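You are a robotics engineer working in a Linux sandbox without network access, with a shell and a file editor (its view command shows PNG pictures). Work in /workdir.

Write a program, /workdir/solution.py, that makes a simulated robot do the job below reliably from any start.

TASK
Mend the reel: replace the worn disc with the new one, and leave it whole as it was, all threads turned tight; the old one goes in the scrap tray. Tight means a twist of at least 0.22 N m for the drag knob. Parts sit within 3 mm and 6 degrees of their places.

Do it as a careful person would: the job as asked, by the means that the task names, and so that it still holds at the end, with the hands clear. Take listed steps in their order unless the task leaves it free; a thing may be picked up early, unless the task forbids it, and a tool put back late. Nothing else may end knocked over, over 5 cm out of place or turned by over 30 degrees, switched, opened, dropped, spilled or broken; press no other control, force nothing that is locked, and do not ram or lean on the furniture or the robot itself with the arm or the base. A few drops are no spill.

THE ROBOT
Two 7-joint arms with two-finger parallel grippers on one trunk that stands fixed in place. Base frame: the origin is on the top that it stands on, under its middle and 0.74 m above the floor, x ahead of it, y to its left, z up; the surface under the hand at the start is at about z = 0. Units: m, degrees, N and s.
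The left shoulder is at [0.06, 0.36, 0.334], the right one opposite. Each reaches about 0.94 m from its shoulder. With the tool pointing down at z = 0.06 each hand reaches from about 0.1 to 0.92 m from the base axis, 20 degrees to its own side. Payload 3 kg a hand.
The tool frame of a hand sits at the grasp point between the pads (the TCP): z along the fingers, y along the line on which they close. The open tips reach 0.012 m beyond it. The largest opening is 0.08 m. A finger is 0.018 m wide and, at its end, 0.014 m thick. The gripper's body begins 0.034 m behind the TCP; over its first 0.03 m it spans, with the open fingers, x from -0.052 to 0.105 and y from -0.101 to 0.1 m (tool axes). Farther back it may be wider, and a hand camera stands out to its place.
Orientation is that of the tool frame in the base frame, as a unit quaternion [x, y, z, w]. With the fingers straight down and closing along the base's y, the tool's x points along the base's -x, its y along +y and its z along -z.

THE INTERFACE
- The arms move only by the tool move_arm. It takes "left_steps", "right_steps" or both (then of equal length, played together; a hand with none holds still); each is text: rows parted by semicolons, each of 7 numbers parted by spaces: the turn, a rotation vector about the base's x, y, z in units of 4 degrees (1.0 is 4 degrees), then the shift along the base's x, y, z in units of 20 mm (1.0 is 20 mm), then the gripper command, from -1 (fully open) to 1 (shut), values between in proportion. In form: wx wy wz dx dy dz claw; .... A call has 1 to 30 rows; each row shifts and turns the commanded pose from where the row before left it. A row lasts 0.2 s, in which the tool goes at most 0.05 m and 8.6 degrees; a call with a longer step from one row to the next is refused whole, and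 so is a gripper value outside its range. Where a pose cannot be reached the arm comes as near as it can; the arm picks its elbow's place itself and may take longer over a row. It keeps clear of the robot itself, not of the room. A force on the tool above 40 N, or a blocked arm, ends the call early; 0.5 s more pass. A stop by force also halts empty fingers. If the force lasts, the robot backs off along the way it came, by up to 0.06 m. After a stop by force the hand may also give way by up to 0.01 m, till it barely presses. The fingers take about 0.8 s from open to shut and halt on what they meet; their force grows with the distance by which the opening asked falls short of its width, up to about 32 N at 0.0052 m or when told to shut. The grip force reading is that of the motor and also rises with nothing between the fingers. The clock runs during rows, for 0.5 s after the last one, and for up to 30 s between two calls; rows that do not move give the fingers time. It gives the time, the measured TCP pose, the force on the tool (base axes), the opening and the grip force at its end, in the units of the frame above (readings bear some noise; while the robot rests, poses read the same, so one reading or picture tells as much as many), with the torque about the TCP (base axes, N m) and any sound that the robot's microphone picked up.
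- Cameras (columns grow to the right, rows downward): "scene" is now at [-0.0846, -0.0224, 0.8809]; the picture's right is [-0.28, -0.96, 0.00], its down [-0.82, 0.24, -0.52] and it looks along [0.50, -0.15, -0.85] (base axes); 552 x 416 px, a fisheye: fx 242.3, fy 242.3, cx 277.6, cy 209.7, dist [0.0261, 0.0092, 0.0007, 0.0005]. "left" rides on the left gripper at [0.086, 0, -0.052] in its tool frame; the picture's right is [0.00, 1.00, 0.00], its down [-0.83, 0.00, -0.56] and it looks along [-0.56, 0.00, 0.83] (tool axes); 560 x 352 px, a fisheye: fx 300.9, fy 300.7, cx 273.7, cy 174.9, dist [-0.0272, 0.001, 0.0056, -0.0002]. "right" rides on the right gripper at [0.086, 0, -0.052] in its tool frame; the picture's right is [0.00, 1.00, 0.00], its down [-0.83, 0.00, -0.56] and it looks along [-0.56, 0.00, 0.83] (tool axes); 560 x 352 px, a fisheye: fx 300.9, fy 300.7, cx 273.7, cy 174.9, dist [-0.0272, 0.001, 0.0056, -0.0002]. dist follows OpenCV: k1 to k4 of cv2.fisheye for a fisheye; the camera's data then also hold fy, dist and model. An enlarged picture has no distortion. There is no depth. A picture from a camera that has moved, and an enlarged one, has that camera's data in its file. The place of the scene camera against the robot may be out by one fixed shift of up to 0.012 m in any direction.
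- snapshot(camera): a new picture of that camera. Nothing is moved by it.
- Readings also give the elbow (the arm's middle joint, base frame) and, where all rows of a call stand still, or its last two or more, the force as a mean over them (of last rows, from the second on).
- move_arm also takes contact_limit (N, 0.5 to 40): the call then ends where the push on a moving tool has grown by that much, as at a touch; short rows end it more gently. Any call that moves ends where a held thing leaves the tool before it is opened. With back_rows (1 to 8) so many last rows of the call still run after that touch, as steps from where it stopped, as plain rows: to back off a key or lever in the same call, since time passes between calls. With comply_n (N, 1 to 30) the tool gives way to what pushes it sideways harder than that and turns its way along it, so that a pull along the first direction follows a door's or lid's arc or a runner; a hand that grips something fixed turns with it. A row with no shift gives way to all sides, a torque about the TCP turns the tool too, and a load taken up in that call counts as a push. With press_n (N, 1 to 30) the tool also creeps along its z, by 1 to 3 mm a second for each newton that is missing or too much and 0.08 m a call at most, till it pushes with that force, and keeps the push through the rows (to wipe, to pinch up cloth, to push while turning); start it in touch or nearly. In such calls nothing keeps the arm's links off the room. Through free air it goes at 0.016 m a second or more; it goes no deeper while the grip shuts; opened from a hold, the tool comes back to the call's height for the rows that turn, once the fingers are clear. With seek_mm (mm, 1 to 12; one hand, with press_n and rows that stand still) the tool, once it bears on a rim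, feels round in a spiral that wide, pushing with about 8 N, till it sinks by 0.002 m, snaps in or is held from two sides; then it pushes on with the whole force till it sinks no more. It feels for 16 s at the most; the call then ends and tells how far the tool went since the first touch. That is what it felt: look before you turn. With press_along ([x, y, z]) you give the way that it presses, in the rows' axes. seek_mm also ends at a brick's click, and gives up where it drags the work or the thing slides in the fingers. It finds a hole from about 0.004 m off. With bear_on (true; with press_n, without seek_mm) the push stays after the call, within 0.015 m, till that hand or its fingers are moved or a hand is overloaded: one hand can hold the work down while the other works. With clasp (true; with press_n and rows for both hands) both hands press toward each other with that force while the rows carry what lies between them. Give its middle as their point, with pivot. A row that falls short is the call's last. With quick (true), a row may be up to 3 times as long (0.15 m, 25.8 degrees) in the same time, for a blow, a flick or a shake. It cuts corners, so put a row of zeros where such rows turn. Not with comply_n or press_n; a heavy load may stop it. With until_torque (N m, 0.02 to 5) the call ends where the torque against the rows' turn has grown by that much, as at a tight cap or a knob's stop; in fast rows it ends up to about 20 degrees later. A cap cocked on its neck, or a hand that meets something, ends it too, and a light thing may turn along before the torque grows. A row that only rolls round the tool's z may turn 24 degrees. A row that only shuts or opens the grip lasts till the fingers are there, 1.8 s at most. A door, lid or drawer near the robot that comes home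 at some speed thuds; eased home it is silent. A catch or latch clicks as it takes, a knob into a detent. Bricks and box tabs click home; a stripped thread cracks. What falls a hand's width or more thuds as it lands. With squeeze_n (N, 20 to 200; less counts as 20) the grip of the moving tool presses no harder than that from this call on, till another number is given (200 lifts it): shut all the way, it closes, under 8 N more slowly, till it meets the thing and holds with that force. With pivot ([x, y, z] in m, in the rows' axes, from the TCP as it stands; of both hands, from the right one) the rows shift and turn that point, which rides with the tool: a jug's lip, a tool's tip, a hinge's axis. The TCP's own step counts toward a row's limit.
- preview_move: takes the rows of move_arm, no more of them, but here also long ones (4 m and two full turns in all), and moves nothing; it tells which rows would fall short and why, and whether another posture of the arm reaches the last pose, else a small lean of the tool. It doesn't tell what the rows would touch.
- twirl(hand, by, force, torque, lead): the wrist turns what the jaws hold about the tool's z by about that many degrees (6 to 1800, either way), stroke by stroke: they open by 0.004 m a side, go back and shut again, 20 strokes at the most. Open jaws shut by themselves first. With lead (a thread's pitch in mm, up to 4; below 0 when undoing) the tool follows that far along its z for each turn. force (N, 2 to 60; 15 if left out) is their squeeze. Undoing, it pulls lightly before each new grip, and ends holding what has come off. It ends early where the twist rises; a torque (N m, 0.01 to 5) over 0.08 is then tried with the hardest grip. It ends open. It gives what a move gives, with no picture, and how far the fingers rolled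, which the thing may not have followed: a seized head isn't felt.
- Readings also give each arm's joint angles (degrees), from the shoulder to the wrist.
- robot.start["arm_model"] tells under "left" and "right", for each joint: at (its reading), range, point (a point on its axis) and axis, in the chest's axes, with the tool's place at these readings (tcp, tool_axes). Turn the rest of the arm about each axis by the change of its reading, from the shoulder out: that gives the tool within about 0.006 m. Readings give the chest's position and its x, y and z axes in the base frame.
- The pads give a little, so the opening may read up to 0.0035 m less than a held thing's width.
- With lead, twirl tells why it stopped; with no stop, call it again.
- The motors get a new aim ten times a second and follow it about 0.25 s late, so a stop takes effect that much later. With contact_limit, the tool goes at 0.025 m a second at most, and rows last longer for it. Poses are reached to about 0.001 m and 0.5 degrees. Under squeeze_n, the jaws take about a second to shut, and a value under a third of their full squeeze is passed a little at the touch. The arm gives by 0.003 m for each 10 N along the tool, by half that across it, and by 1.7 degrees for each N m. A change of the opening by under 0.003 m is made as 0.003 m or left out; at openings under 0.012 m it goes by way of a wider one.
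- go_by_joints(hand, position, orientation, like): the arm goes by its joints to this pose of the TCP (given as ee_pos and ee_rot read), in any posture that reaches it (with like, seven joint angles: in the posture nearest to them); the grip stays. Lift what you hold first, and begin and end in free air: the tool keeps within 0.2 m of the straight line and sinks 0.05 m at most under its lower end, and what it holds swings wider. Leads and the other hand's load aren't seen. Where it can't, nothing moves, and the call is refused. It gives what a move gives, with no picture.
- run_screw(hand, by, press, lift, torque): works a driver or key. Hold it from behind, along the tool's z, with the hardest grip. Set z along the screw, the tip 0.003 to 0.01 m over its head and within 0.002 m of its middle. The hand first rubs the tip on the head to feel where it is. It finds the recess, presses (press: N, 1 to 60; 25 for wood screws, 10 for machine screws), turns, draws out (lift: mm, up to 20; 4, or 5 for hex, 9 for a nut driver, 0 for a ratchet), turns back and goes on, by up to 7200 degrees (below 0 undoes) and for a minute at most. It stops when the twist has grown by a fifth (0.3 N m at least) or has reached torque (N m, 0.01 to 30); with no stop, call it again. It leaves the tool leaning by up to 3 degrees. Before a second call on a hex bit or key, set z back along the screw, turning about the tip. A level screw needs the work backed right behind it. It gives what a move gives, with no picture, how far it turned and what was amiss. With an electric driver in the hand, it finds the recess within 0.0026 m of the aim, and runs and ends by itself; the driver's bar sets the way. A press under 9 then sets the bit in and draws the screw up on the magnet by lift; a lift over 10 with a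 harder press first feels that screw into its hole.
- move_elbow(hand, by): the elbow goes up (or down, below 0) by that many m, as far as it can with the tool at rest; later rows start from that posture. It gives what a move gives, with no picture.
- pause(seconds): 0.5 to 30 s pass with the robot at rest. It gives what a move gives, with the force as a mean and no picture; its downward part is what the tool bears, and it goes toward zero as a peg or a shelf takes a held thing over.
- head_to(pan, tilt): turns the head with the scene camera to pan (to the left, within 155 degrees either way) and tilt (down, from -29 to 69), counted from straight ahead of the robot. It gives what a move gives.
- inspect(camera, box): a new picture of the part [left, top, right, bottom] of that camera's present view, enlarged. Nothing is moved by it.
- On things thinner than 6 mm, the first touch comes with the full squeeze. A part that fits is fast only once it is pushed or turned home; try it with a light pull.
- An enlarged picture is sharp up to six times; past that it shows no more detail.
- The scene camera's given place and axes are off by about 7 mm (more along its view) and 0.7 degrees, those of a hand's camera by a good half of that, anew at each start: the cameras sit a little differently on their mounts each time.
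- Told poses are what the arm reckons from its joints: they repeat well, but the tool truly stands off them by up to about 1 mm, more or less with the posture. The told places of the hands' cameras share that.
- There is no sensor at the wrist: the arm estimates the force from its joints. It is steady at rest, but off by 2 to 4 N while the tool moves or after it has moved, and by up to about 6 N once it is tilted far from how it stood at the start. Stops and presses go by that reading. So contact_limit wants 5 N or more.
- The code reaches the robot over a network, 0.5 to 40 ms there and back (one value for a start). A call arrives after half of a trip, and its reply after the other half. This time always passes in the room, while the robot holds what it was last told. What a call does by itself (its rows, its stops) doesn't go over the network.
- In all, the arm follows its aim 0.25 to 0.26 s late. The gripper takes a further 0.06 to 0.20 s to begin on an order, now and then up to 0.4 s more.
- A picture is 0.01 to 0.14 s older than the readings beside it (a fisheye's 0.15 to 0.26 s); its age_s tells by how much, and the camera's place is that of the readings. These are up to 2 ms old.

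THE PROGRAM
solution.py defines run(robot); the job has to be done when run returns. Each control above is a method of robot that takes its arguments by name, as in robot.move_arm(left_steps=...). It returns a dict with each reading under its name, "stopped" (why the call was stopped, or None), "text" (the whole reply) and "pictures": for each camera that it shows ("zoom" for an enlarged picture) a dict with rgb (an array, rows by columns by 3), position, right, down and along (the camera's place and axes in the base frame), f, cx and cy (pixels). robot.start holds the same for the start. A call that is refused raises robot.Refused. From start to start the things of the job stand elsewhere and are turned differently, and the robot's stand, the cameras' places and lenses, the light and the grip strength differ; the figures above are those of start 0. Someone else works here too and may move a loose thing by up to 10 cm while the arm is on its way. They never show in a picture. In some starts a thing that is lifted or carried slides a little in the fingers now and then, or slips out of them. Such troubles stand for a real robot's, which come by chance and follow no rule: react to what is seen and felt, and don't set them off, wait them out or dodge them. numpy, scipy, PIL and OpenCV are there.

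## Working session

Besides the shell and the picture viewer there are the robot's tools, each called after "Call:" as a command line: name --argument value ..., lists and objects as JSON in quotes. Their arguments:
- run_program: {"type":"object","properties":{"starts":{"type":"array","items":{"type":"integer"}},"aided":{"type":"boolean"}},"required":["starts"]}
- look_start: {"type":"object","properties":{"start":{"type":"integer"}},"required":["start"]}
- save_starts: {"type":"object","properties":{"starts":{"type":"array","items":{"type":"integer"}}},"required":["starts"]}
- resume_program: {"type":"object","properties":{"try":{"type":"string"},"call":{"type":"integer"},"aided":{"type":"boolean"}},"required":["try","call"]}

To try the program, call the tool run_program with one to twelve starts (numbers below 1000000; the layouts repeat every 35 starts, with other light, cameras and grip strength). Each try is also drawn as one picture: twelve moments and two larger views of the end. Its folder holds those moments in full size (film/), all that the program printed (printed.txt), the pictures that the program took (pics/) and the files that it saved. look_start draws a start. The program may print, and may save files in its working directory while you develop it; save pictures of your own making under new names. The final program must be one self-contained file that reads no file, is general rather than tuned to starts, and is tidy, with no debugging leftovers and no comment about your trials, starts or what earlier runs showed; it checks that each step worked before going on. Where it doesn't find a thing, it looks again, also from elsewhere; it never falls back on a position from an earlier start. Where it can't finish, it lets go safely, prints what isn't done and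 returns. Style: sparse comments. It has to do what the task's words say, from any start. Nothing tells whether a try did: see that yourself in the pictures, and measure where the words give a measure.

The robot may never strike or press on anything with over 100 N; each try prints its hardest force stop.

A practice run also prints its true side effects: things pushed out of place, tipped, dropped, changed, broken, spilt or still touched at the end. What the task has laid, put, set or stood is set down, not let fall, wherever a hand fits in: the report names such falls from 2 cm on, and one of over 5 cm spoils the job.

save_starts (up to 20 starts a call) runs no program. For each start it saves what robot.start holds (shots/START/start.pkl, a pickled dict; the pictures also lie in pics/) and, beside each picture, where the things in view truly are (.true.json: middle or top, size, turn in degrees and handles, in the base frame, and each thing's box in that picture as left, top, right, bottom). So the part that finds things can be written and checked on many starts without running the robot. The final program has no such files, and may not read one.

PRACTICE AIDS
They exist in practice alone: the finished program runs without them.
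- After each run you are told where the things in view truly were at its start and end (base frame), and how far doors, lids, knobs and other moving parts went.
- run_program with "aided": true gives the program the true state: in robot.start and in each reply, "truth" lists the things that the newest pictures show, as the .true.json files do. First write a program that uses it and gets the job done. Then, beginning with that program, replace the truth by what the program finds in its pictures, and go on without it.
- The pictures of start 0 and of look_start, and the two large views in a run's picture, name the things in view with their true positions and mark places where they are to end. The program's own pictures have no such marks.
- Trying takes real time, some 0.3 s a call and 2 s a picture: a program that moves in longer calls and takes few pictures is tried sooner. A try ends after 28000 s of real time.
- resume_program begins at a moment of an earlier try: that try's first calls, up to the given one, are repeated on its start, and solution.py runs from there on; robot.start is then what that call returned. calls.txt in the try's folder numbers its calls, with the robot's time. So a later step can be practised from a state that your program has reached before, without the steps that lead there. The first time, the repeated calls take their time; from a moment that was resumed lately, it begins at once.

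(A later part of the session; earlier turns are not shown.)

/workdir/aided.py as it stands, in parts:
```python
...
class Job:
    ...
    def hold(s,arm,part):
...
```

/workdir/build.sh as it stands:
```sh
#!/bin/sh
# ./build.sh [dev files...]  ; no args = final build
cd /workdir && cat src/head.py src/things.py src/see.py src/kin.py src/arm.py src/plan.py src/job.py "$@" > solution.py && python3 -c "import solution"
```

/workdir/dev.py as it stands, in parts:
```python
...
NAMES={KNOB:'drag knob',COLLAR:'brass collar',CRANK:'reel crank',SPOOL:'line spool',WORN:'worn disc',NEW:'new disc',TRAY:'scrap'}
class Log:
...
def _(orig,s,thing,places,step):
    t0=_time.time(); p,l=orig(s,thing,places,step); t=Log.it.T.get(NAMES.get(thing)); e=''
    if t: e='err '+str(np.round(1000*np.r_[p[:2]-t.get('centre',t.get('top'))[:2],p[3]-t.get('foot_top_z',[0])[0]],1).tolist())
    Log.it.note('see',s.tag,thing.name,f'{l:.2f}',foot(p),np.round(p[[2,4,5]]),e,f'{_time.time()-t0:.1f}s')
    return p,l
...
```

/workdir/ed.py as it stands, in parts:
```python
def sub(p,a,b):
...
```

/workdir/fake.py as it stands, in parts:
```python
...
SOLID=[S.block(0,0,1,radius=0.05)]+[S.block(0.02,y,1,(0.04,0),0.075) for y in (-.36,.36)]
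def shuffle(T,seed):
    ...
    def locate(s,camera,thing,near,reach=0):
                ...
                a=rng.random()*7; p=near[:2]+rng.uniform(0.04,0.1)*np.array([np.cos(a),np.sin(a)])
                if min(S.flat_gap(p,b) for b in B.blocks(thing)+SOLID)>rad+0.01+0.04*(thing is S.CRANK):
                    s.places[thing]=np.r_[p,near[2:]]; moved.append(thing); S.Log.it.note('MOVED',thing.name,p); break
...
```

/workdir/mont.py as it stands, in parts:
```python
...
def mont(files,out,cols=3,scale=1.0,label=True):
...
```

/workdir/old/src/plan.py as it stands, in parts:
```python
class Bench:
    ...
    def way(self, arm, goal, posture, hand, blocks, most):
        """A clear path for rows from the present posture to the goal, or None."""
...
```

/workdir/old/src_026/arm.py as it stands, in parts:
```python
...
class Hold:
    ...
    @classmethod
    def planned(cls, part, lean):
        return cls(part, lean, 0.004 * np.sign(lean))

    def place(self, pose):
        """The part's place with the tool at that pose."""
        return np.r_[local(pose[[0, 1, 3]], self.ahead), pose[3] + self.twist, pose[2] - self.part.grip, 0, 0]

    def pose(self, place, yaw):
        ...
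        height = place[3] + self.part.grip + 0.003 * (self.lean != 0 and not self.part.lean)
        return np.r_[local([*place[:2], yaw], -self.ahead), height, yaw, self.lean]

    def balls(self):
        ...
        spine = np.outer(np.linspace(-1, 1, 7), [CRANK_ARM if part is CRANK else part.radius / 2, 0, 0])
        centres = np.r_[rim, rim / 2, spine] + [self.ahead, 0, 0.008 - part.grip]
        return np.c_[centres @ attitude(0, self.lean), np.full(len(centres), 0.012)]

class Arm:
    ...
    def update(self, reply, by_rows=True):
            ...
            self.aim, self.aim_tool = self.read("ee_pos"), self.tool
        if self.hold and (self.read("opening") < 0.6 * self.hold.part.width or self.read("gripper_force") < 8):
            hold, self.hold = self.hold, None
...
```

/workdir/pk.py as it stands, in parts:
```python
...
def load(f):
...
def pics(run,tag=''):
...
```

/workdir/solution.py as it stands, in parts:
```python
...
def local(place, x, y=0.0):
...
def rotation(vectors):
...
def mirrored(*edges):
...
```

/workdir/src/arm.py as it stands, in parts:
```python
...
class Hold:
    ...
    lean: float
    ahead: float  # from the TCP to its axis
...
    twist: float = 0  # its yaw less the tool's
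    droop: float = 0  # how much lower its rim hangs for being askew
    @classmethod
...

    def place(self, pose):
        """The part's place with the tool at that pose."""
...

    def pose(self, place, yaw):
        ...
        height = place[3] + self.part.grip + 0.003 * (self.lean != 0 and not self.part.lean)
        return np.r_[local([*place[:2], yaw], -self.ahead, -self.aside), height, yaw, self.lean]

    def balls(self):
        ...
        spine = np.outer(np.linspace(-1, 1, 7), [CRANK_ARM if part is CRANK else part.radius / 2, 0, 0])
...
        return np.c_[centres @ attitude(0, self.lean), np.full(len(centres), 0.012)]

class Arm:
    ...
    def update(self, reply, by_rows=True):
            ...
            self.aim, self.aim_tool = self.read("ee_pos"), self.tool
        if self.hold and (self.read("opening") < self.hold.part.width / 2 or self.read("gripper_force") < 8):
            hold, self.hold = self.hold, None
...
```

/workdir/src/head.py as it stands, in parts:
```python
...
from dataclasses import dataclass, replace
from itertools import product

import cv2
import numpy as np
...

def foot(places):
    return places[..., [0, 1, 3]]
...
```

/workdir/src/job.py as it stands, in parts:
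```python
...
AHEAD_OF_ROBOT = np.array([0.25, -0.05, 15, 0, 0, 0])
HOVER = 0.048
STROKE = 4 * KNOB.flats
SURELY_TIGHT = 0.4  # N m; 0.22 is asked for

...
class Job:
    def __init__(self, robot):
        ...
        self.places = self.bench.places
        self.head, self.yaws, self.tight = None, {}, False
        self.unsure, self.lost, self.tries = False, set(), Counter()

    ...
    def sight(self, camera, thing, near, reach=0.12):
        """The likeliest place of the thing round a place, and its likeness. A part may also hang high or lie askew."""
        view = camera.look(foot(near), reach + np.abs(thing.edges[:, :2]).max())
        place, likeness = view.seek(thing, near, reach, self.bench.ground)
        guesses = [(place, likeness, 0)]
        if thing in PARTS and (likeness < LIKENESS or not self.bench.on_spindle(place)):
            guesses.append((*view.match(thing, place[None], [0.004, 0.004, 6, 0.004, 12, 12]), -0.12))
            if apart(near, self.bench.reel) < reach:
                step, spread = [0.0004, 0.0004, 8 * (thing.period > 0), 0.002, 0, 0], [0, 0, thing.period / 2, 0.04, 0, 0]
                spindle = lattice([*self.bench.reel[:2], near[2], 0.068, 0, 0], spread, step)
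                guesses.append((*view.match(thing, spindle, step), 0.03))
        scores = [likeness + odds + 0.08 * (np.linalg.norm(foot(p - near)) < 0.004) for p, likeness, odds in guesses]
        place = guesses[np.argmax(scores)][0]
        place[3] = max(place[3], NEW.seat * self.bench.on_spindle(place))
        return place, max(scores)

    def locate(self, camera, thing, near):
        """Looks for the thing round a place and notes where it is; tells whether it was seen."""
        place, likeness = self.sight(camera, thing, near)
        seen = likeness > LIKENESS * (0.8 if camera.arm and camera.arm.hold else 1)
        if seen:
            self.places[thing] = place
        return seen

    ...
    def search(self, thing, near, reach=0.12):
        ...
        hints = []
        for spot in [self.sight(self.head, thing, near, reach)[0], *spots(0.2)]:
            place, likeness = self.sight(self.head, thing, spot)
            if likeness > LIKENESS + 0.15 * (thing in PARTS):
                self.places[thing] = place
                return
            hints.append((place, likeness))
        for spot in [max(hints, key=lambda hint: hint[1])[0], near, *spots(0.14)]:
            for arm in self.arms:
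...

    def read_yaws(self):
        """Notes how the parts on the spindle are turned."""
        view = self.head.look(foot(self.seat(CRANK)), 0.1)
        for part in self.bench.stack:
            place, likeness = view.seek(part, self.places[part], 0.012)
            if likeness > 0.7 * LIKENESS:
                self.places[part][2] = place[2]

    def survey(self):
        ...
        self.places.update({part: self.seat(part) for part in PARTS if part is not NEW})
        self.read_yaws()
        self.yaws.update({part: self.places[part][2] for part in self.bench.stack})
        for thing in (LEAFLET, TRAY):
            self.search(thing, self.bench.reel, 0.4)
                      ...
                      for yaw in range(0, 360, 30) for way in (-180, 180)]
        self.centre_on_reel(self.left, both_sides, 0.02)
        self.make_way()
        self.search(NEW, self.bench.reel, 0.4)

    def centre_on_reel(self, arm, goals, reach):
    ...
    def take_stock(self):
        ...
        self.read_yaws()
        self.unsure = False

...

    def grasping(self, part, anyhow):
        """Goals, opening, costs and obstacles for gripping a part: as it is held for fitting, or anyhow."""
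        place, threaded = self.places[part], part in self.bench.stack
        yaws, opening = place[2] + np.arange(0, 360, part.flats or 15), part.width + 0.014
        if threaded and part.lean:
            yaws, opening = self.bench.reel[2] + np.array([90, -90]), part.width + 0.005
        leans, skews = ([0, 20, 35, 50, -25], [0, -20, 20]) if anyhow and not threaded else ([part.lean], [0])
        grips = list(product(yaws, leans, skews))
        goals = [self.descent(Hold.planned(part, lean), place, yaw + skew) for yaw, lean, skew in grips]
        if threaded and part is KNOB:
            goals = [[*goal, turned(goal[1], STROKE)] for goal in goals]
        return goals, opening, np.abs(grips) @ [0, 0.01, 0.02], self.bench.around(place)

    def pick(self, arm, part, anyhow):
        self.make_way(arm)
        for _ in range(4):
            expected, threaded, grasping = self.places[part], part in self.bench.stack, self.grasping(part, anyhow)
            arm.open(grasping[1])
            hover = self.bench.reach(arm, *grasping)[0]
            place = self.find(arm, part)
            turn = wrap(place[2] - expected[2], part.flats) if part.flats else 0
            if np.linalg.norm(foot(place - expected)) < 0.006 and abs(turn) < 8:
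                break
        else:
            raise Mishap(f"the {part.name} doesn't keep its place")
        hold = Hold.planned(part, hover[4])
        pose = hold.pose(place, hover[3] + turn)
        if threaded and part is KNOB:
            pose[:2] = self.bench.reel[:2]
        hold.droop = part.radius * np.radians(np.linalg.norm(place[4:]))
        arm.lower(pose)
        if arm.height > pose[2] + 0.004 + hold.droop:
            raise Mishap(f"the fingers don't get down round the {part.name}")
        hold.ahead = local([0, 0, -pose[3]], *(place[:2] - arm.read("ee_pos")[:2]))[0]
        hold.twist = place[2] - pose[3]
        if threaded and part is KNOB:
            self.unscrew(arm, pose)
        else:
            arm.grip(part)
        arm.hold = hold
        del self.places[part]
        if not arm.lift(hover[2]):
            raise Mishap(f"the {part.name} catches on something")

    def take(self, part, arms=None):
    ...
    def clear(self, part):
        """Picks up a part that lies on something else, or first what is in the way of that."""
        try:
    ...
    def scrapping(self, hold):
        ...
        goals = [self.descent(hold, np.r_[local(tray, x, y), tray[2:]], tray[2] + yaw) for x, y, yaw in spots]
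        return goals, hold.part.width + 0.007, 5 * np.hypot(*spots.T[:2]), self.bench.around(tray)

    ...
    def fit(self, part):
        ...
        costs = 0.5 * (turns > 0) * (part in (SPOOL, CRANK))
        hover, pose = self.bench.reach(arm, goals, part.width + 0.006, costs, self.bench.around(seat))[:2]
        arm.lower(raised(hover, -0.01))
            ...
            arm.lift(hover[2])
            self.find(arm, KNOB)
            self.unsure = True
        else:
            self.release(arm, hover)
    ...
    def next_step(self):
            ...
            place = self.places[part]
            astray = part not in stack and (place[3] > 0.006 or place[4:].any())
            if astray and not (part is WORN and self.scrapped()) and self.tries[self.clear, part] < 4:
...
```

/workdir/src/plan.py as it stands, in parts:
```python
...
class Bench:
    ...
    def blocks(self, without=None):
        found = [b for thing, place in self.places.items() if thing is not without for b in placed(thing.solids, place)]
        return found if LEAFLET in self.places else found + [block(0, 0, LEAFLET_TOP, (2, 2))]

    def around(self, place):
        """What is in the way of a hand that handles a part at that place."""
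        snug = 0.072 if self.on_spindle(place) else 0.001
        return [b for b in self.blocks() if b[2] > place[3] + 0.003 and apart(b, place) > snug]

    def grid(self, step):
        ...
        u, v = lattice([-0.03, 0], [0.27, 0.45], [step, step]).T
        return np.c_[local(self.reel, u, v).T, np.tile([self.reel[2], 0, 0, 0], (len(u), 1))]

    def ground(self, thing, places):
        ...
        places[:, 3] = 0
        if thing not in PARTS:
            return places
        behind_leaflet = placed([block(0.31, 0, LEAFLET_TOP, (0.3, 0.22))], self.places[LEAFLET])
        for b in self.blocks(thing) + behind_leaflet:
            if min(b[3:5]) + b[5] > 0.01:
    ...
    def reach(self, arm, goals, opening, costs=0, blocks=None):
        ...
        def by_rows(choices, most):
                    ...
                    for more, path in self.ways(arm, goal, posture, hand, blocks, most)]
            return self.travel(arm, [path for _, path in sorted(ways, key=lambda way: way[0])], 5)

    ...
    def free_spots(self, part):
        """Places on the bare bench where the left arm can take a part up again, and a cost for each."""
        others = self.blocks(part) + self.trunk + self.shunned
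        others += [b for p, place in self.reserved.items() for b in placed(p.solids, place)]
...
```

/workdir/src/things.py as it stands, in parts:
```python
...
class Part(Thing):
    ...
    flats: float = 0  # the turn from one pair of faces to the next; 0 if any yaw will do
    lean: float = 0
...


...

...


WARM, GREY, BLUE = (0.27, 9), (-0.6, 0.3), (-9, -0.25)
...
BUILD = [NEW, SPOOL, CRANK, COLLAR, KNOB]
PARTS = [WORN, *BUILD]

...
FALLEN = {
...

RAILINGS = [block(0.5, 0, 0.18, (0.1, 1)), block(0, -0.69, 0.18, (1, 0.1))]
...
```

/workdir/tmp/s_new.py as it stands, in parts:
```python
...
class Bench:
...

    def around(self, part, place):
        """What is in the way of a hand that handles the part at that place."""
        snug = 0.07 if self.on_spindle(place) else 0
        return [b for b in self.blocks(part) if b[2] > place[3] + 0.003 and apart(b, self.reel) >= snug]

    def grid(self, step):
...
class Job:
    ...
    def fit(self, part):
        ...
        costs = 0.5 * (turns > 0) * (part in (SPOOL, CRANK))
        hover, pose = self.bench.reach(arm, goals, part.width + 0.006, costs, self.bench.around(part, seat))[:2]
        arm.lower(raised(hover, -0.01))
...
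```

View /workdir/tmp/m.png

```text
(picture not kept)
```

```bash
cd /workdir && cat ed.py && rm -rf old/src_026 && cp -r src old/src_026 && cat > tmp/e1.py <<'E'
import sys; sys.path.insert(0,'/workdir')
from ed import sub
sub('things.py','''    lean: float = 0

''','''    lean: float = 0
    tilt: float = 0  # how far it has fallen over, about its x
    handle: float = 0  # how far out along its x it is gripped


def fallen(part, tilt, level, height, edges, patch, period=360, **changes):
    """The part as it lies fallen over. It is gripped at a level of its axis, which is now at that height."""
    def tipped(samples):
        about_grip = (samples - [0, 0, level, 0, 0, 0]).reshape(-1, 3) @ rotation([-np.radians(tilt), 0, 0])
        return about_grip.reshape(-1, 6) + [0, 0, height, 0, 0, 0]

    return replace(part, tilt=tilt, edges=tipped(edges), patch=tipped(patch), period=period, flats=period, **changes)

''')
sub('things.py','''PARTS = [WORN, *BUILD]
''','''PARTS = [WORN, *BUILD]

CRANK_SIDE = np.r_[ring(0.0125, 0, 16)[1:8], ring(0.0125, 0.009, 16)[1:8], np.concatenate(
    [line((s * 0.015, 0.0064, z), (s * 0.056, 0.0064, z), 5) for s in (-1, 1) for z in (0, 0.0052)]
    + [ring(0.0087, 0, 16, s * CRANK_ARM, 0.0175)[:, [0, 2, 1, 3, 5, 4]] for s in (-1, 1)])]
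COLLAR_SIDE = np.r_[ring(0.0105, 0.0003, 20)[1:10], ring(0.0105, 0.0107, 20)[1:10],
                    repeated(2, line((0.0105, 0, 0.001), (0.0105, 0, 0.01), 6))]
KNOB_SIDE = np.r_[KNOB.edges, ring(0.0092, 0, 16)[:9]]
FALLEN = {
    CRANK: [fallen(CRANK, tilt, 0.021, height, CRANK_SIDE, ring(CRANK_ARM, 0.017, 2), width=0.0165, handle=CRANK_ARM)
            for tilt, height in ((90, 0.0125), (108, 0.0082))],
    COLLAR: [fallen(COLLAR, 90, 0.0055, 0.0105, COLLAR_SIDE, ring(0.009, 0.0055, 8)[:5], period=180)],
    KNOB: [fallen(KNOB, 44, 0.015, 0.0172, KNOB_SIDE, KNOB.patch)]}
''')
sub('arm.py','''    ahead: float  # from the TCP to its axis
''','''    ahead: float  # from the TCP to its axis
    aside: float
''')
sub('arm.py','''    def planned(cls, part, lean):
        return cls(part, lean, 0.004 * np.sign(lean))
''','''    def planned(cls, part, lean, twist=0):
        return cls(part, lean, 0.004 * np.sign(lean), 0, twist)
''')
sub('arm.py','''        return np.r_[local(pose[[0, 1, 3]], self.ahead), pose[3] + self.twist, pose[2] - self.part.grip, 0, 0]
''','''        x, y = local(pose[[0, 1, 3]], self.ahead, self.aside)
        return np.array([x, y, pose[3] + self.twist, pose[2] - self.part.grip, 0, 0])
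''')
sub('arm.py','''local([*place[:2], yaw], -self.ahead), height''','''local([*place[:2], yaw], -self.ahead, -self.aside), height''')
sub('arm.py','''        centres = np.r_[rim, rim / 2, spine] + [self.ahead, 0, 0.008 - part.grip]
''','''        centres = np.r_[rim, rim / 2, spine @ rotation([0, 0, -np.radians(self.twist)])]
        centres += [self.ahead, self.aside, 0.008 - part.grip]
''')
sub('arm.py','< 0.6 * self.hold.part.width','< self.hold.part.width / 2')
E
python3 tmp/e1.py && ./build.sh && cat > t_form.py <<'E'
import sys,numpy as np,cv2,time
import solution as S
from t_fall import *
PART={'reel crank':S.CRANK,'drag knob':S.KNOB,'brass collar':S.COLLAR}
ALL+=[('025_start79','reel crank',.07),('025_start84','drag knob',.035)]
out=[]
for run,name,R in ALL:
    if len(sys.argv)>1 and sys.argv[1] not in name: continue
    part=PART[name]; C=list(cases(run,name)); C=[c for c in C if c[1]['centre']==C[-1][1]['centre']]
    C=[c for c in C if c[0]['camera']=='scene'][-1:]+sorted([c for c in C if c[0]['camera']!='scene'],key=lambda c:-c[3])[:4]
    print(run[4:],name,C[0][1]['tilt'],end=': ')
    for i,(d,t,u,s) in enumerate(C):
        v=S.View(d['pic'],d['position'],d['axes']); near=np.array([*t['centre'][:2],t['yaw'],0,0,0.])
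        r=[v.seek(f,near,0.03) for f in [part,*S.FALLEN[part]]]; k=1+np.argmax([l for _,l in r[1:]]); p=r[k][0]; f=S.FALLEN[part][k-1]
        print(d['camera'][0],'/'.join(f'{l:.2f}'[1:] for _,l in r),np.round(1000*S.local([0,0,-p[2]],*(near[:2]-p[:2]))).astype(int).tolist(),end=' | ')
        if i<3:
            im=crop(d['pic']['rgb'],u,s,R,260); z=(v.project(f.edges[:,:3],p[None])[0]-complex(*u))*130/(R*s)+130+130j
            for q in z: cv2.circle(im,(int(q.real),int(q.imag)),1,(255,0,0),-1)
            out.append(im)
    print()
mont(out,'tmp/m.png',6,1.0)
E
python3 t_form.py
```

```text
def sub(p,a,b):
    p='/workdir/'+(p if '/' in p or p.startswith(('dev','fake')) else 'src/'+p)
    s=open(p).read(); assert s.count(a)==1,(p,s.count(a),a); open(p,'w').write(s.replace(a,b))
start117 reel crank 90: s .26/.50/.38 [-5, 10] | l .24/.40/.24 [1, 8] | l .23/.37/.25 [1, 9] | l .24/.43/.38 [-3, 10] | 
start73 reel crank 90: s .46/.61/.53 [1, 9] | l .30/.53/.44 [0, 7] | l .29/.56/.51 [2, 7] | l .40/.57/.40 [2, 10] | l .26/.38/.35 [1, 9] | 
start76 reel crank 108: s .22/.48/.56 [-2, 8] | l .22/.34/.39 [-1, 7] | l .25/.52/.50 [-1, 11] | l .32/.45/.49 [-1, 8] | l .22/.49/.47 [0, 10] | 
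start84 reel crank 108: s .25/.53/.63 [2, 9] | l .28/.45/.56 [0, 8] | l .25/.32/.33 [0, 9] | l .29/.47/.42 [0, 9] | l .31/.47/.28 [0, 11] | 
start89 drag knob 44: s .35/.41 [3, 1] | l .16/.23 [0, 3] | l .44/.41 [3, -1] | l .20/.31 [2, 2] | l .23/.28 [1, 1] | 
start71 drag knob 45: s .22/.45 [-2, 4] | l .18/.28 [1, 4] | l .23/.20 [-7, -13] | 
start79 drag knob 180: s .44/.36 [2, 1] | l .41/.30 [1, -2] | r .47/.34 [-1, 0] | r .47/.36 [-2, 0] | r .46/.34 [-2, 0] | 
start122 brass collar 90: s .42/.64 [-1, -1] | l .40/.70 [1, -1] | l .38/.59 [0, 0] | l .40/.57 [0, -1] | l .39/.72 [0, -2] | 
start79 reel crank 108: s .33/.49/.41 [-1, 12] | l .23/.48/.49 [-2, 8] | l .26/.45/.55 [-2, 7] | l .28/.48/.57 [-2, 7] | l .28/.45/.33 [1, 10] | 
start84 drag knob 44: s .28/.37 [-5, -1] | l .36/.59 [3, 1] | l .35/.61 [3, 1] | l .41/.62 [3, 1] | l .31/.36 [2, 1] | 
```

View /workdir/tmp/m.png

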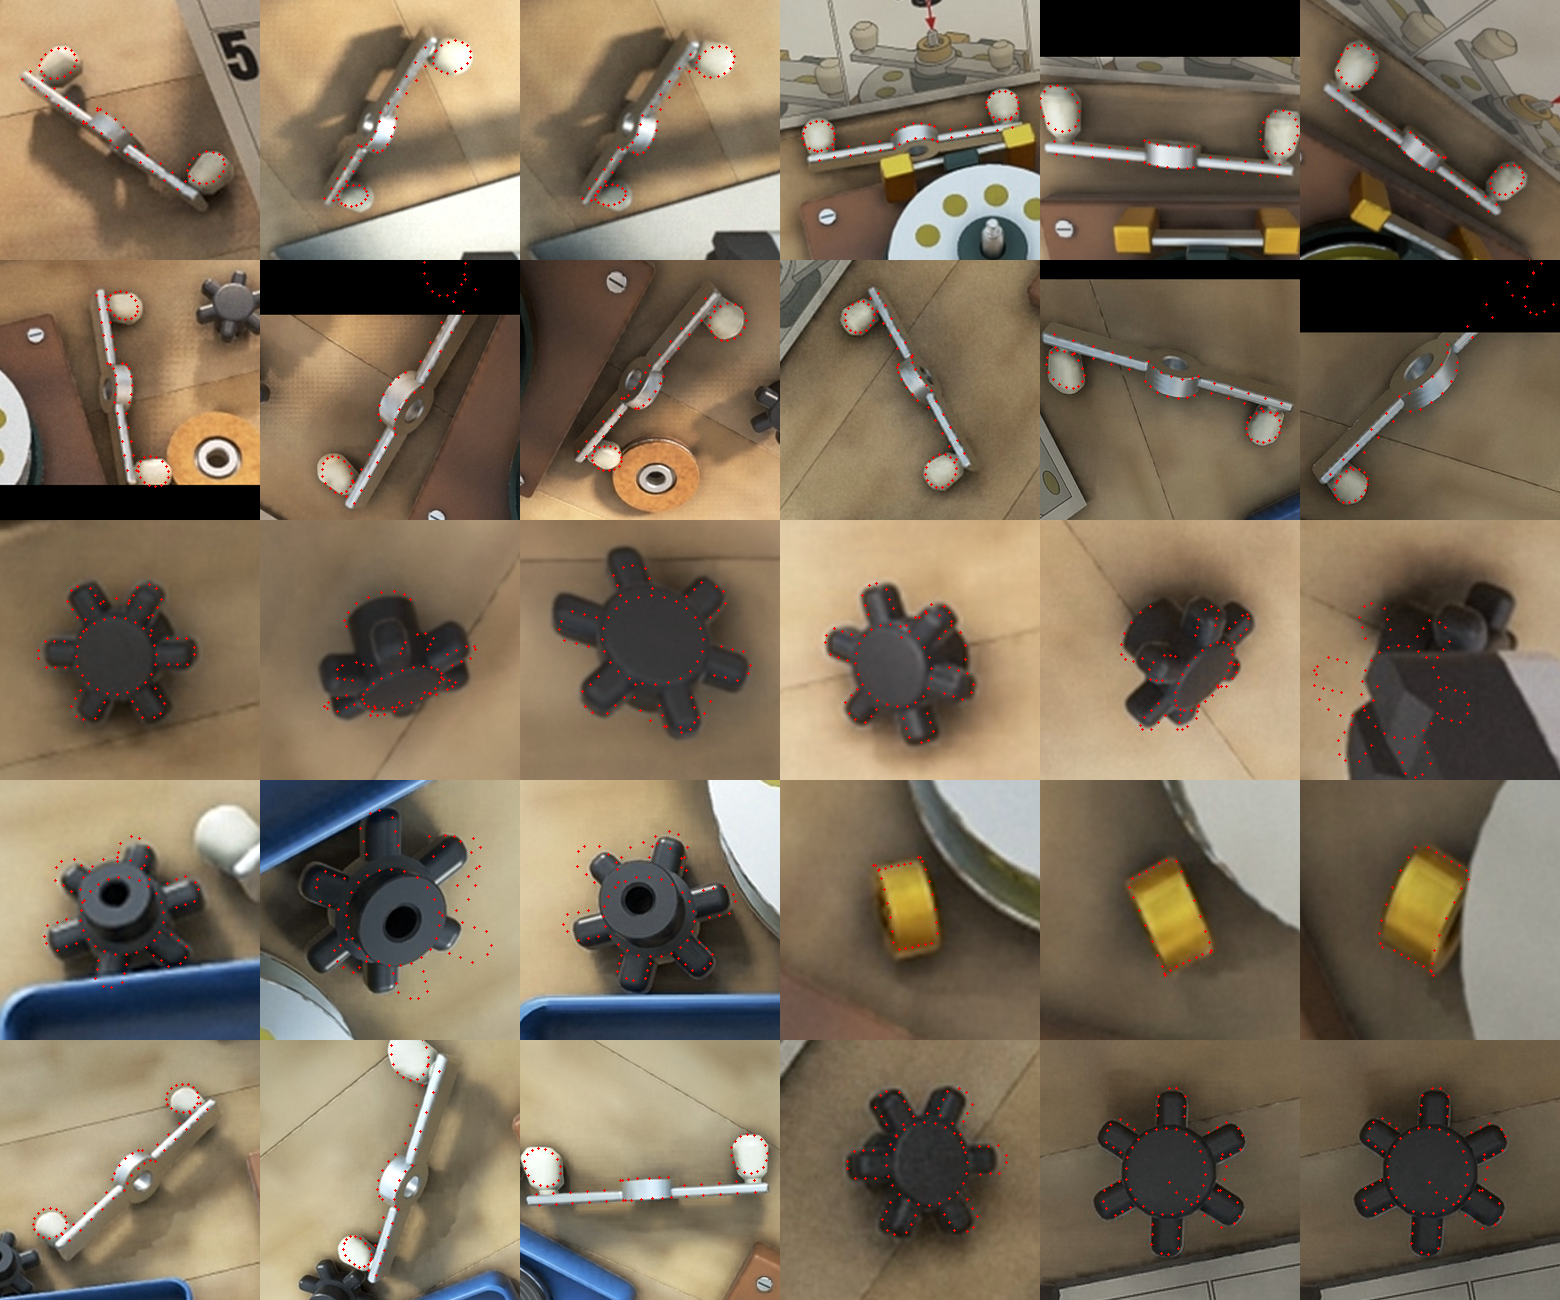

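```bash
cd /workdir && cat > t_form2.py <<'E'
import sys,numpy as np,cv2,time
from solution import *
from t_fall import cases,ALL
ALL+=[('025_start79','reel crank',.07),('025_start84','drag knob',.035)]
def crank(p,tilt):
    z0,z1,y,hz,hr,hl,hub0,hub1,hubr,dh=p/1000
    def oval(x):
        r=ring(1,0,16)*[hr,hl,0,hr,hl,0]; r[:,3:]/=np.linalg.norm(r[:,3:],axis=1)[:,None]; return (r+[x,hz,0,0,0,0])[:,[0,2,1,3,5,4]]
    e=np.r_[ring(hubr,hub0,16)[1:8],ring(hubr,hub1,16)[1:8],np.concatenate([line((s*.015,y,z),(s*.056,y,z),5) for s in(-1,1) for z in(z0,z1)]+[oval(s*.05) for s in(-1,1)])]
    return fallen(CRANK,tilt,.021,(.0125 if tilt<99 else .0082)+dh,e,ring(.05,.017,2))
def knob(p,tilt):
    h,t,nr,lz,w,tip,tz=p/1000
    e=np.r_[ring(0.0106,0.0225,24),repeated(6,mirrored(line((0.0125,w,lz),(0.02,w,lz),3)),line((tip,-0.002,tz),(tip,0.002,tz),2)),ring(nr,0,16)[:9]]
    return fallen(KNOB,t*4000,.015,h,e,KNOB.patch)
for nm,make,p in (('reel crank',crank,np.array([0,4.2,6.4,17.5,8.7,8.7,0,9,12.5,0.])),('drag knob',knob,np.array([17.2,11,9.2,20,3.6,20.7,19.5]))):
    V=[]
    for run,name,R in ALL:
        if name!=nm: continue
        C=list(cases(run,name)); C=[c for c in C if c[1]['centre']==C[-1][1]['centre'] and c[1]['tilt']<170]
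        for d,t,u,s in [c for c in C if c[0]['camera']=='scene'][-1:]+sorted([c for c in C if c[0]['camera']!='scene'],key=lambda c:-c[3])[:3]:
            v=View(d['pic'],d['position'],d['axes']); V.append([v,t['tilt'],v.seek(make(p,t['tilt']),np.array([*t['centre'][:2],t['yaw'],0,0,0.]),.02)[0]])
    score=lambda p:np.array([v.match(make(p,t),q[None],[.001,.001,2,0,0,0])[1] for v,t,q in V])
    best=score(p).mean(); print(nm,round(best,3))
    for step in (.8,.4):
        for i in range(len(p)):
            for sgn in (1,-1):
                for _ in range(5):
                    q=p.copy(); q[i]+=sgn*step; s=score(q).mean()
                    if s<=best+.001: break
                    best,p=s,q
    print(round(best,3),p.round(1),score(p).round(2))
E
timeout 570 python3 t_form2.py
```

```text
reel crank 0.507
0.576 [ 0.4  4.2  4.8 18.7  8.7  9.9  0.   9.  11.7  2. ] [0.54 0.52 0.49 0.44 0.67 0.59 0.59 0.65 0.62 0.45 0.63 0.61 0.66 0.66
 0.37 0.59 0.56 0.66 0.6  0.62]
drag knob 0.407
0.42 [17.2  9.4  9.2 20.8  3.6 20.7 20.3] [0.41 0.24 0.44 0.3  0.44 0.26 0.17 0.42 0.64 0.65 0.65]
```

```bash
cd /workdir
cat > tmp/e2.py <<'E'
import sys; sys.path.insert(0,'/workdir')
from ed import sub
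sub('things.py','''CRANK_SIDE = np.r_[ring(0.0125, 0, 16)[1:8], ring(0.0125, 0.009, 16)[1:8], np.concatenate(
    [line((s * 0.015, 0.0064, z), (s * 0.056, 0.0064, z), 5) for s in (-1, 1) for z in (0, 0.0052)]
    + [ring(0.0087, 0, 16, s * CRANK_ARM, 0.0175)[:, [0, 2, 1, 3, 5, 4]] for s in (-1, 1)])]
''','''CRANK_SIDE = np.concatenate(
    [ring(0.0128, z, 16)[1:8] for z in (0, 0.009)]
    + [line((s * 0.015, 0.0066, z), (s * 0.056, 0.0066, z), 5) for s in (-1, 1) for z in (0.0003, 0.004)]
    + [ring(0.009, 0.0015, 16, s * CRANK_ARM, 0.0187)[:, [0, 2, 1, 3, 5, 4]] for s in (-1, 1)])
''')
sub('job.py','''        self.head, self.yaws, self.tight = None, {}, False
''','''        self.head, self.yaws, self.forms, self.tight = None, {}, {part: part for part in PARTS}, False
''')
sub('job.py','''        """The likeliest place of the thing round a place, and its likeness. A part may also hang high or lie askew."""
        view = camera.look(foot(near), reach + np.abs(thing.edges[:, :2]).max())
        place, likeness = view.seek(thing, near, reach, self.bench.ground)
        guesses = [(place, likeness, 0)]
        if thing in PARTS and (likeness < LIKENESS or not self.bench.on_spindle(place)):
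            guesses.append((*view.match(thing, place[None], [0.004, 0.004, 6, 0.004, 12, 12]), -0.12))
            if apart(near, self.bench.reel) < reach:
                step, spread = [0.0004, 0.0004, 8 * (thing.period > 0), 0.002, 0, 0], [0, 0, thing.period / 2, 0.04, 0, 0]
                spindle = lattice([*self.bench.reel[:2], near[2], 0.068, 0, 0], spread, step)
                guesses.append((*view.match(thing, spindle, step), 0.03))
        scores = [likeness + odds + 0.08 * (np.linalg.norm(foot(p - near)) < 0.004) for p, likeness, odds in guesses]
        place = guesses[np.argmax(scores)][0]
        place[3] = max(place[3], NEW.seat * self.bench.on_spindle(place))
        return place, max(scores)
''','''        """The likeness, place and form of the best match for the thing round a place.

        A part may also lie askew, have fallen over, or hang high on the spindle.
        """
        def guess(form, place, likeness, odds=0.0):
            return likeness + odds + 0.08 * (np.linalg.norm(foot(place - near)) < 0.004), place, form

        view = camera.look(foot(near), reach + np.abs(thing.edges[:, :2]).max())
        place, likeness = view.seek(thing, near, reach, self.bench.ground)
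        guesses = [guess(thing, place, likeness)]
        if thing in PARTS and (likeness < LIKENESS or not self.bench.on_spindle(place)):
            guesses.append(guess(thing, *view.match(thing, place[None], [0.004, 0.004, 6, 0.004, 12, 12]), -0.12))
            guesses += [guess(form, *view.seek(form, near, reach, self.bench.ground)) for form in FALLEN.get(thing, [])]
            if apart(near, self.bench.reel) < reach:
                step = [0.0004, 0.0004, 8 * (thing.period > 0), 0.002, 0, 0]
                spindle = lattice([*self.bench.reel[:3], 0.068, 0, 0], [0, 0, thing.period / 2, 0.04, 0, 0], step)
                guesses.append(guess(thing, *view.match(thing, spindle, step), 0.03))
        likeness, place, form = max(guesses, key=itemgetter(0))
        place[3] = max(place[3], NEW.seat * self.bench.on_spindle(place))
        return likeness, place, form
''')
sub('head.py','from itertools import product\n','from itertools import product\nfrom operator import itemgetter\n')
sub('plan.py','key=lambda way: way[0]','key=itemgetter(0)')
sub('job.py','''        place, likeness = self.sight(camera, thing, near)
        seen''','''        likeness, place, form = self.sight(camera, thing, near)
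        seen''')
sub('job.py','''        if seen:
            self.places[thing] = place
''','''        if seen:
            self.places[thing], self.forms[thing] = place, form
''')
sub('job.py','''reach)[0], *spots(0.2)]:
            place, likeness = self.sight(self.head, thing, spot)
            if likeness > LIKENESS + 0.15 * (thing in PARTS):
                self.places[thing] = place
                return
            hints.append((place, likeness))
        for spot in [max(hints, key=lambda hint: hint[1])[0], near''','''reach)[1], *spots(0.2)]:
            likeness, place, form = self.sight(self.head, thing, spot)
            if likeness > LIKENESS + 0.15 * (thing in PARTS):
                self.places[thing], self.forms[thing] = place, form
                return
            hints.append((likeness, place))
        for spot in [max(hints, key=itemgetter(0))[1], near''')
sub('plan.py','''        if thing not in PARTS:
            return places''','''        if not isinstance(thing, Part):
            return places''')
sub('plan.py','self.blocks(thing) + behind','self.blocks(thing.name) + behind')
sub('plan.py','others = self.blocks(part) +','others = self.blocks() +')
sub('plan.py','''        found = [b for thing, place in self.places.items() if thing is not without for b in placed(thing.solids, place)]''',
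'''        found = [b for thing, at in self.places.items() if thing.name != without for b in placed(thing.solids, at)]''')
sub('plan.py','''        return np.c_[local(self.reel, u, v).T, np.tile([self.reel[2], 0, 0, 0], (len(u), 1))]
''','''        places = np.c_[local(self.reel, u, v).T, np.tile([self.reel[2], 0, 0, 0], (len(u), 1))]
        return places[places[:, 0] > -0.06]
''')
sub('job.py','''    def read_yaws(self):
        """Notes how the parts on the spindle are turned."""
        view = self.head.look(foot(self.seat(CRANK)), 0.1)
        for part in self.bench.stack:
            place, likeness = view.seek(part, self.places[part], 0.012)
            if likeness > 0.7 * LIKENESS:
                self.places[part][2] = place[2]
''','''    def read_yaws(self, arm):
        """Notes how the parts of the whole reel are turned, with a hand above it."""
        view = arm.camera.look(foot(self.seat(CRANK)), 0.08)
        for part in (SPOOL, CRANK, KNOB):
            place, likeness = view.seek(part, self.places[part], 0.002)
            if likeness > 0.7 * LIKENESS and self.bench.on_spindle(place):
                self.places[part][2] = place[2]
''')
sub('job.py','''        self.read_yaws()
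        self.yaws.update({part: self.places[part][2] for part in self.bench.stack})
''','')
sub('job.py','''        self.centre_on_reel(self.left, both_sides, 0.02)
''','''        self.centre_on_reel(self.left, both_sides, 0.02)
        self.read_yaws(self.left)
        self.yaws.update({part: self.places[part][2] for part in self.bench.stack})
''')
sub('job.py','''        self.read_yaws()
        self.unsure = False''','''        self.unsure = False''')
sub('job.py','''            self.find(arm, KNOB)
''','''            self.find(arm, KNOB)
            self.read_yaws(arm)
''')
sub('job.py','''    def grasping(self, part, anyhow):
        """Goals, opening, costs and obstacles for gripping a part: as it is held for fitting, or anyhow."""
        place, threaded = self.places[part], part in self.bench.stack
        yaws, opening = place[2] + np.arange(0, 360, part.flats or 15), part.width + 0.014
        if threaded and part.lean:
            yaws, opening = self.bench.reel[2] + np.array([90, -90]), part.width + 0.005
        leans, skews = ([0, 20, 35, 50, -25], [0, -20, 20]) if anyhow and not threaded else ([part.lean], [0])
        grips = list(product(yaws, leans, skews))
        goals = [self.descent(Hold.planned(part, lean), place, yaw + skew) for yaw, lean, skew in grips]
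        if threaded and part is KNOB:
            goals = [[*goal, turned(goal[1], STROKE)] for goal in goals]
        return goals, opening, np.abs(grips) @ [0, 0.01, 0.02], self.bench.around(place)
''','''    def grasping(self, part, anyhow):
        """Goals, opening, costs and obstacles for gripping a part: as it is held for fitting, or anyhow."""
        place, form, threaded = self.places[part], self.forms[part], part in self.bench.stack
        yaws, opening = place[2] + np.arange(0, 360, form.flats or 15), form.width + 0.014
        if form.tilt:
            goals = [self.descent(Hold(part, lean, 0, side * form.handle), place, yaw + np.copysign(90, lean))
                     for yaw, lean, side in product(yaws, (max(LEANS), min(LEANS)), (-1, 1))]
            return goals, opening, 0, self.bench.around(place)
        if threaded and part.lean:
            yaws, opening = self.bench.reel[2] + np.array([90, -90]), part.width + 0.005
        leans, skews = (LEANS, [0, -20, 20]) if anyhow and not threaded else ([part.lean], [0])
        grips = list(product(yaws, leans, skews))
        goals = [self.descent(Hold.planned(part, lean), place, yaw + skew) for yaw, lean, skew in grips]
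        if threaded and part is KNOB:
            goals = [[*goal, turned(goal[1], STROKE)] for goal in goals]
        return goals, opening, np.abs(grips) @ [0, 0.01, 0.02], self.bench.around(place)
''')
sub('job.py','''HOVER = 0.048
''','''HOVER = 0.048
LEANS = (-25, 0, 20, 35, 50)
''')
sub('job.py','''            expected, threaded, grasping = self.places[part], part in self.bench.stack, self.grasping(part, anyhow)
            arm.open(grasping[1])
            hover = self.bench.reach(arm, *grasping)[0]
            place = self.find(arm, part)
            turn = wrap(place[2] - expected[2], part.flats) if part.flats else 0
            if np.linalg.norm(foot(place - expected)) < 0.006 and abs(turn) < 8:
                break
        else:
            raise Mishap(f"the {part.name} doesn't keep its place")
        hold = Hold.planned(part, hover[4])
        pose = hold.pose(place, hover[3] + turn)
        if threaded and part is KNOB:
            pose[:2] = self.bench.reel[:2]
        hold.droop = part.radius * np.radians(np.linalg.norm(place[4:]))
        arm.lower(pose)
        if arm.height > pose[2] + 0.004 + hold.droop:
            raise Mishap(f"the fingers don't get down round the {part.name}")
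        hold.ahead = local([0, 0, -pose[3]], *(place[:2] - arm.read("ee_pos")[:2]))[0]
        hold.twist = place[2] - pose[3]
        if threaded and part is KNOB:
            self.unscrew(arm, pose)
        else:
            arm.grip(part)
        arm.hold = hold
        del self.places[part]
        if not arm.lift(hover[2]):
            raise Mishap(f"the {part.name} catches on something")
''','''            expected, form, grasping = self.places[part], self.forms[part], self.grasping(part, anyhow)
            arm.open(grasping[1])
            hover, pose = self.bench.reach(arm, *grasping)[:2]
            place = self.find(arm, part)
            turn = wrap(place[2] - expected[2], form.flats) if form.flats else 0
            tilt = self.forms[part].tilt - form.tilt
            if np.linalg.norm(foot(place - expected)) < 0.006 and abs(turn) < 8 and abs(tilt) < 20:
                break
        else:
            raise Mishap(f"the {part.name} doesn't keep its place")
        hold = Hold(part, pose[4], *offset(pose, expected), twist=place[2] - pose[3] - turn,
                    droop=part.radius * np.radians(np.linalg.norm(place[4:])))
        pose, screwed_on = hold.pose(place, pose[3] + turn), part is KNOB and part in self.bench.stack
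        if screwed_on:
            pose[:2] = self.bench.reel[:2]
        arm.lower(pose)
        if arm.height > pose[2] + 0.004 + hold.droop:
            raise Mishap(f"the fingers don't get down round the {part.name}")
        hold.ahead = offset([*arm.read("ee_pos"), pose[3]], place)[0]
        if screwed_on:
            self.unscrew(arm, pose)
        else:
            arm.grip(form)
        if form.tilt:
            hold.stand_up(min(form.tilt, np.ptp(LEANS)))
        arm.hold, self.forms[part] = hold, part
        del self.places[part]
        if not arm.lift(hover[2]):
            raise Mishap(f"the {part.name} catches on something")
''')
sub('head.py','''def foot(places):''','''def offset(pose, place):
    """How far the place lies ahead of the pose, and to its left."""
    return local([0, 0, -pose[3]], place[0] - pose[0], place[1] - pose[1])


def foot(places):''')
sub('arm.py','''    def planned(cls, part, lean, twist=0):
        return cls(part, lean, 0.004 * np.sign(lean), 0, twist)
''','''    def planned(cls, part, lean):
        return cls(part, lean, 0.004 * np.sign(lean), 0)

    def stand_up(self, angle):
        """Makes the hand lean the other way by that angle when it sets the part down."""
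        self.lean -= np.copysign(angle, self.lean)
        self.droop += self.part.radius / 2
''')
sub('job.py','''(place[3] > 0.006 or place[4:].any())''','''(place[3] > 0.006 or place[4:].any() or self.forms[part].tilt)''')
sub('job.py','"""Picks up a part that lies on something else, or first what is in the way of that."""','"""Picks up a part that has fallen over or onto something else, or first what is in the way of that."""')
sub('plan.py','''    def around(self, place):
        """What is in the way of a hand that handles a part at that place."""
        snug = 0.072 if self.on_spindle(place) else 0.001
        return [b for b in self.blocks() if b[2] > place[3] + 0.003 and apart(b, place) > snug]
''','''    def around(self, part, place):
        """What is in the way of a hand that handles the part at that place."""
        snug = 0.072 * self.on_spindle(place)
        return [b for b in self.blocks(part.name) if b[2] > place[3] + 0.003 and apart(b, place) >= snug]
''')
s=open('/workdir/src/job.py').read()
s=s.replace('around(place)','around(part, place)').replace('around(tray)','around(hold.part, tray)').replace('around(seat)','around(part, seat)')
open('/workdir/src/job.py','w').write(s)
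sub('fake.py','B.blocks(thing)','B.blocks(thing.name)')
sub('dev.py',"t=Log.it.T.get(NAMES.get(thing))","t=Log.it.T.get({a.name:b for a,b in NAMES.items()}.get(thing.name))")
sub('dev.py',"s.tag,thing.name,","s.tag,thing.name+(f'@{thing.tilt}' if getattr(thing,'tilt',0) else ''),")
E
python3 tmp/e2.py && ./build.sh && cat > t_fp3.py <<'E'
# upright parts / empty places: how do the fallen forms score?   + hand read_yaws
import glob,pickle,sys,numpy as np,cv2,random,time
from collections import defaultdict
import solution as S
class R: start=pickle.load(open('shots/19/start.pkl','rb'))
job=S.Job(R); TH={t.name:t for t in S.PARTS+[S.REEL,S.TRAY,S.LEAFLET]}
files=sorted(glob.glob('runs/02[0146]_*/p0*.pkl')); random.seed(int(sys.argv[1])); random.shuffle(files)
rec=[]; om=S.View.match
def m(s,t,*a):
    r=om(s,t,*a); rec.append((getattr(t,'tilt',0),r[1],r[0])); return r
S.View.match=m
class Cam:
    arm=None
    def look(s,*a): return s.v
T=defaultdict(list); Fp=defaultdict(list); t0=time.time()
for f in files:
    d=pickle.load(open(f,'rb'))
    if d['tag'] not in('locate','sight') or 'leaflet' not in d['places'] or 'start117' in f: continue
    if time.time()-t0>float(sys.argv[2]): break
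    c=Cam(); c.v=S.View({**d['pic'],'rgb':cv2.imdecode(d['pic']['rgb'],1)},d['position'],d['axes'])
    for name,place in d['places'].items():
        t=TH[name]; job.places.clear(); job.places.update({TH[k]:v.copy() for k,v in d['places'].items()}); rec.clear()
        if t not in S.FALLEN: continue
        if np.allclose(S.foot(place),d['point']):
            t1=time.time(); job.sight(c,t,place); fl=[r[1] for r in rec if r[0]]
            if fl: T[name].append((rec[0][1]-max(fl),time.time()-t1))
        elif S.apart(place,d['point'])>.22 and random.random()<.6:
            job.sight(c,t,np.array([*d['point'][:2],0,0,0,0])); b=max([r for r in rec if r[0]],key=lambda r:r[1]); Fp[name].append(b[1])
            if b[1]>.45: print(f[5:],name,round(b[1],2),S.local([0,0,-job.bench.reel[2]],*(b[2][:2]-job.bench.reel[:2])).round(3),b[2][3])
for k in sorted(T): print('margin',k,len(T[k]),np.sort(np.array(T[k])[:,0])[:5].round(2),'time',np.mean(T[k],0)[1].round(1))
for k in sorted(Fp): print('false',k,len(Fp[k]),np.sort(Fp[k])[-5:].round(2))
E
nproc; (python3 t_fp3.py 1 400 > tmp/a1.txt 2>&1 &) ; cat > t_yaw.py <<'E'
import pk,numpy as np,solution as S
from collections import defaultdict
N={S.SPOOL:'line spool',S.CRANK:'reel crank',S.KNOB:'drag knob'}; R=defaultdict(list)
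for d in pk.pics('02[01456]_','centre_on_reel'):
    if d['position'][2]>0.25: continue
    v=S.View(d['pic'],d['position'],d['axes'])
    for p,n in N.items():
        t=d['T'][n]; q,l=v.seek(p,np.array([*t['centre'][:2],t['yaw']+3,p.seat,0,0]),0.002); R[n].append((l,abs(S.wrap(q[2]-t['yaw'],p.period)),1000*S.apart(q,t['centre'])))
for n,r in R.items(): r=np.array(r); print(n,len(r),'like',np.percentile(r[:,0],[0,10,50]).round(2),'yaw',np.sort(r[:,1])[-5:].round(1),'pos',r[:,2].max().round(1))
E
python3 t_yaw.py; sleep 380; cat tmp/a1.txt
```

```text
2
line spool 96 like [0.46 0.49 0.53] yaw [1.  1.1 1.1 1.1 1.2] pos 2.0
reel crank 96 like [0.34 0.37 0.41] yaw [0.7 0.7 0.8 0.9 0.9] pos 2.0
drag knob 96 like [0.55 0.58 0.62] yaw [1.5 1.6 1.7 1.7 2.6] pos 1.9
021_start36/p0098.pkl brass collar 0.46 [0.205 0.364] 0.0
020_start44/p0175.pkl brass collar 0.48 [ 0.124 -0.319] 0.0
020_start45/p0237.pkl brass collar 0.49 [-0.06   0.266] 0.004
026_start124/p0014.pkl crank 0.45 [-0.049  0.31 ] 0.0
026_start110/p0156.pkl brass collar 0.46 [ 0.017 -0.122] 0.01
026_start124/p0308.pkl crank 0.46 [-0.05  0.31] 0.004
020_start45/p0216.pkl brass collar 0.45 [0.17  0.084] 0.026500000000000003
margin brass collar 24 [0.07 0.08 0.08 0.13 0.13] time 0.7
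margin crank 24 [0.23 0.29 0.3  0.31 0.32] time 1.3
margin drag knob 27 [0.32 0.34 0.36 0.37 0.37] time 1.6
false brass collar 70 [0.45 0.46 0.46 0.48 0.49]
false crank 73 [0.35 0.35 0.35 0.45 0.46]
false drag knob 68 [0.28 0.29 0.29 0.32 0.33]
```

```bash
cd /workdir
python3 - <<'E'
from ed import sub
sub('job.py','''            guesses += [guess(form, *view.seek(form, near, reach, self.bench.ground)) for form in FALLEN.get(thing, [])]
''','''            for form in FALLEN.get(thing, []):
                guesses.append(guess(form, *view.seek(form, near, reach, self.bench.ground), -0.05))
''')
E
./build.sh dev.py && cat > t_reach.py <<'E'
from t_eff import *
os.chdir('/workdir/tmp'); rng=np.random.default_rng(0); res={}
for n in range(int(sys.argv[1]),20,2):
    s=setup(str(n)); B=s.bench; s.places[S.SPOOL]=s.seat(S.SPOOL)
    for part,form in [(S.CRANK,S.CRANK),(S.CRANK,S.FALLEN[S.CRANK][0]),(S.COLLAR,S.FALLEN[S.COLLAR][0]),(S.KNOB,S.FALLEN[S.KNOB][0])]:
        for _ in range(6):
            while True:
                a=rng.random()*7; p=np.r_[B.reel[:2]+rng.uniform(.09,.25)*np.array([np.cos(a),np.sin(a)]),rng.uniform(0,360),0,0,0]
                ends=[S.local(p,k*.05*(part is S.CRANK)) for k in(-1,0,1)]
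                if min(S.flat_gap(e,b) for e in ends for b in B.blocks()+SOLID)>part.radius+.003: break
            s.places[part]=p; s.forms[part]=form
            ok=any(B.rank(a,*s.grasping(part,True)) for a in s.arms); res.setdefault((part.name,form.tilt),[]).append(ok); del s.places[part]
print({k:(sum(v),len(v)) for k,v in res.items()})
E
(python3 t_reach.py 0 & python3 t_reach.py 1; wait); cat ft.sh; sh ft.sh 6 7
```

```text
{('crank', 0): (47, 60), ('crank', 90): (34, 60), ('brass collar', 90): (21, 60), ('drag knob', 44): (22, 60)}
{('crank', 0): (42, 60), ('crank', 90): (33, 60), ('brass collar', 90): (22, 60), ('drag knob', 44): (18, 60)}
export OMP_NUM_THREADS=1 OPENBLAS_NUM_THREADS=1
(python3 fake.py $(seq $1 2 $2) > tmp/a.txt 2>&1 &  python3 fake.py $(seq $(($1+1)) 2 $2) > tmp/b.txt 2>&1; wait); cat tmp/a.txt tmp/b.txt | cut -c1-170 | uniq
Traceback (most recent call last):
  File "/workdir/fake.py", line 128, in <module>
    try: J.work()
         ~~~~~~^^
  File "/workdir/solution.py", line 1314, in work
    step[0](step[1])
    ~~~~~~~^^^^^^^^^
  File "/workdir/solution.py", line 1228, in fit
    self.read_yaws(arm)
    ~~~~~~~~~~~~~~^^^^^
TypeError: <lambda>() takes 1 positional argument but 2 were given
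Traceback (most recent call last):
  File "/workdir/fake.py", line 128, in <module>
    try: J.work()
         ~~~~~~^^
  File "/workdir/solution.py", line 1314, in work
    step[0](step[1])
    ~~~~~~~^^^^^^^^^
  File "/workdir/solution.py", line 1228, in fit
    self.read_yaws(arm)
    ~~~~~~~~~~~~~~^^^^^
TypeError: <lambda>() takes 1 positional argument but 2 were given
```

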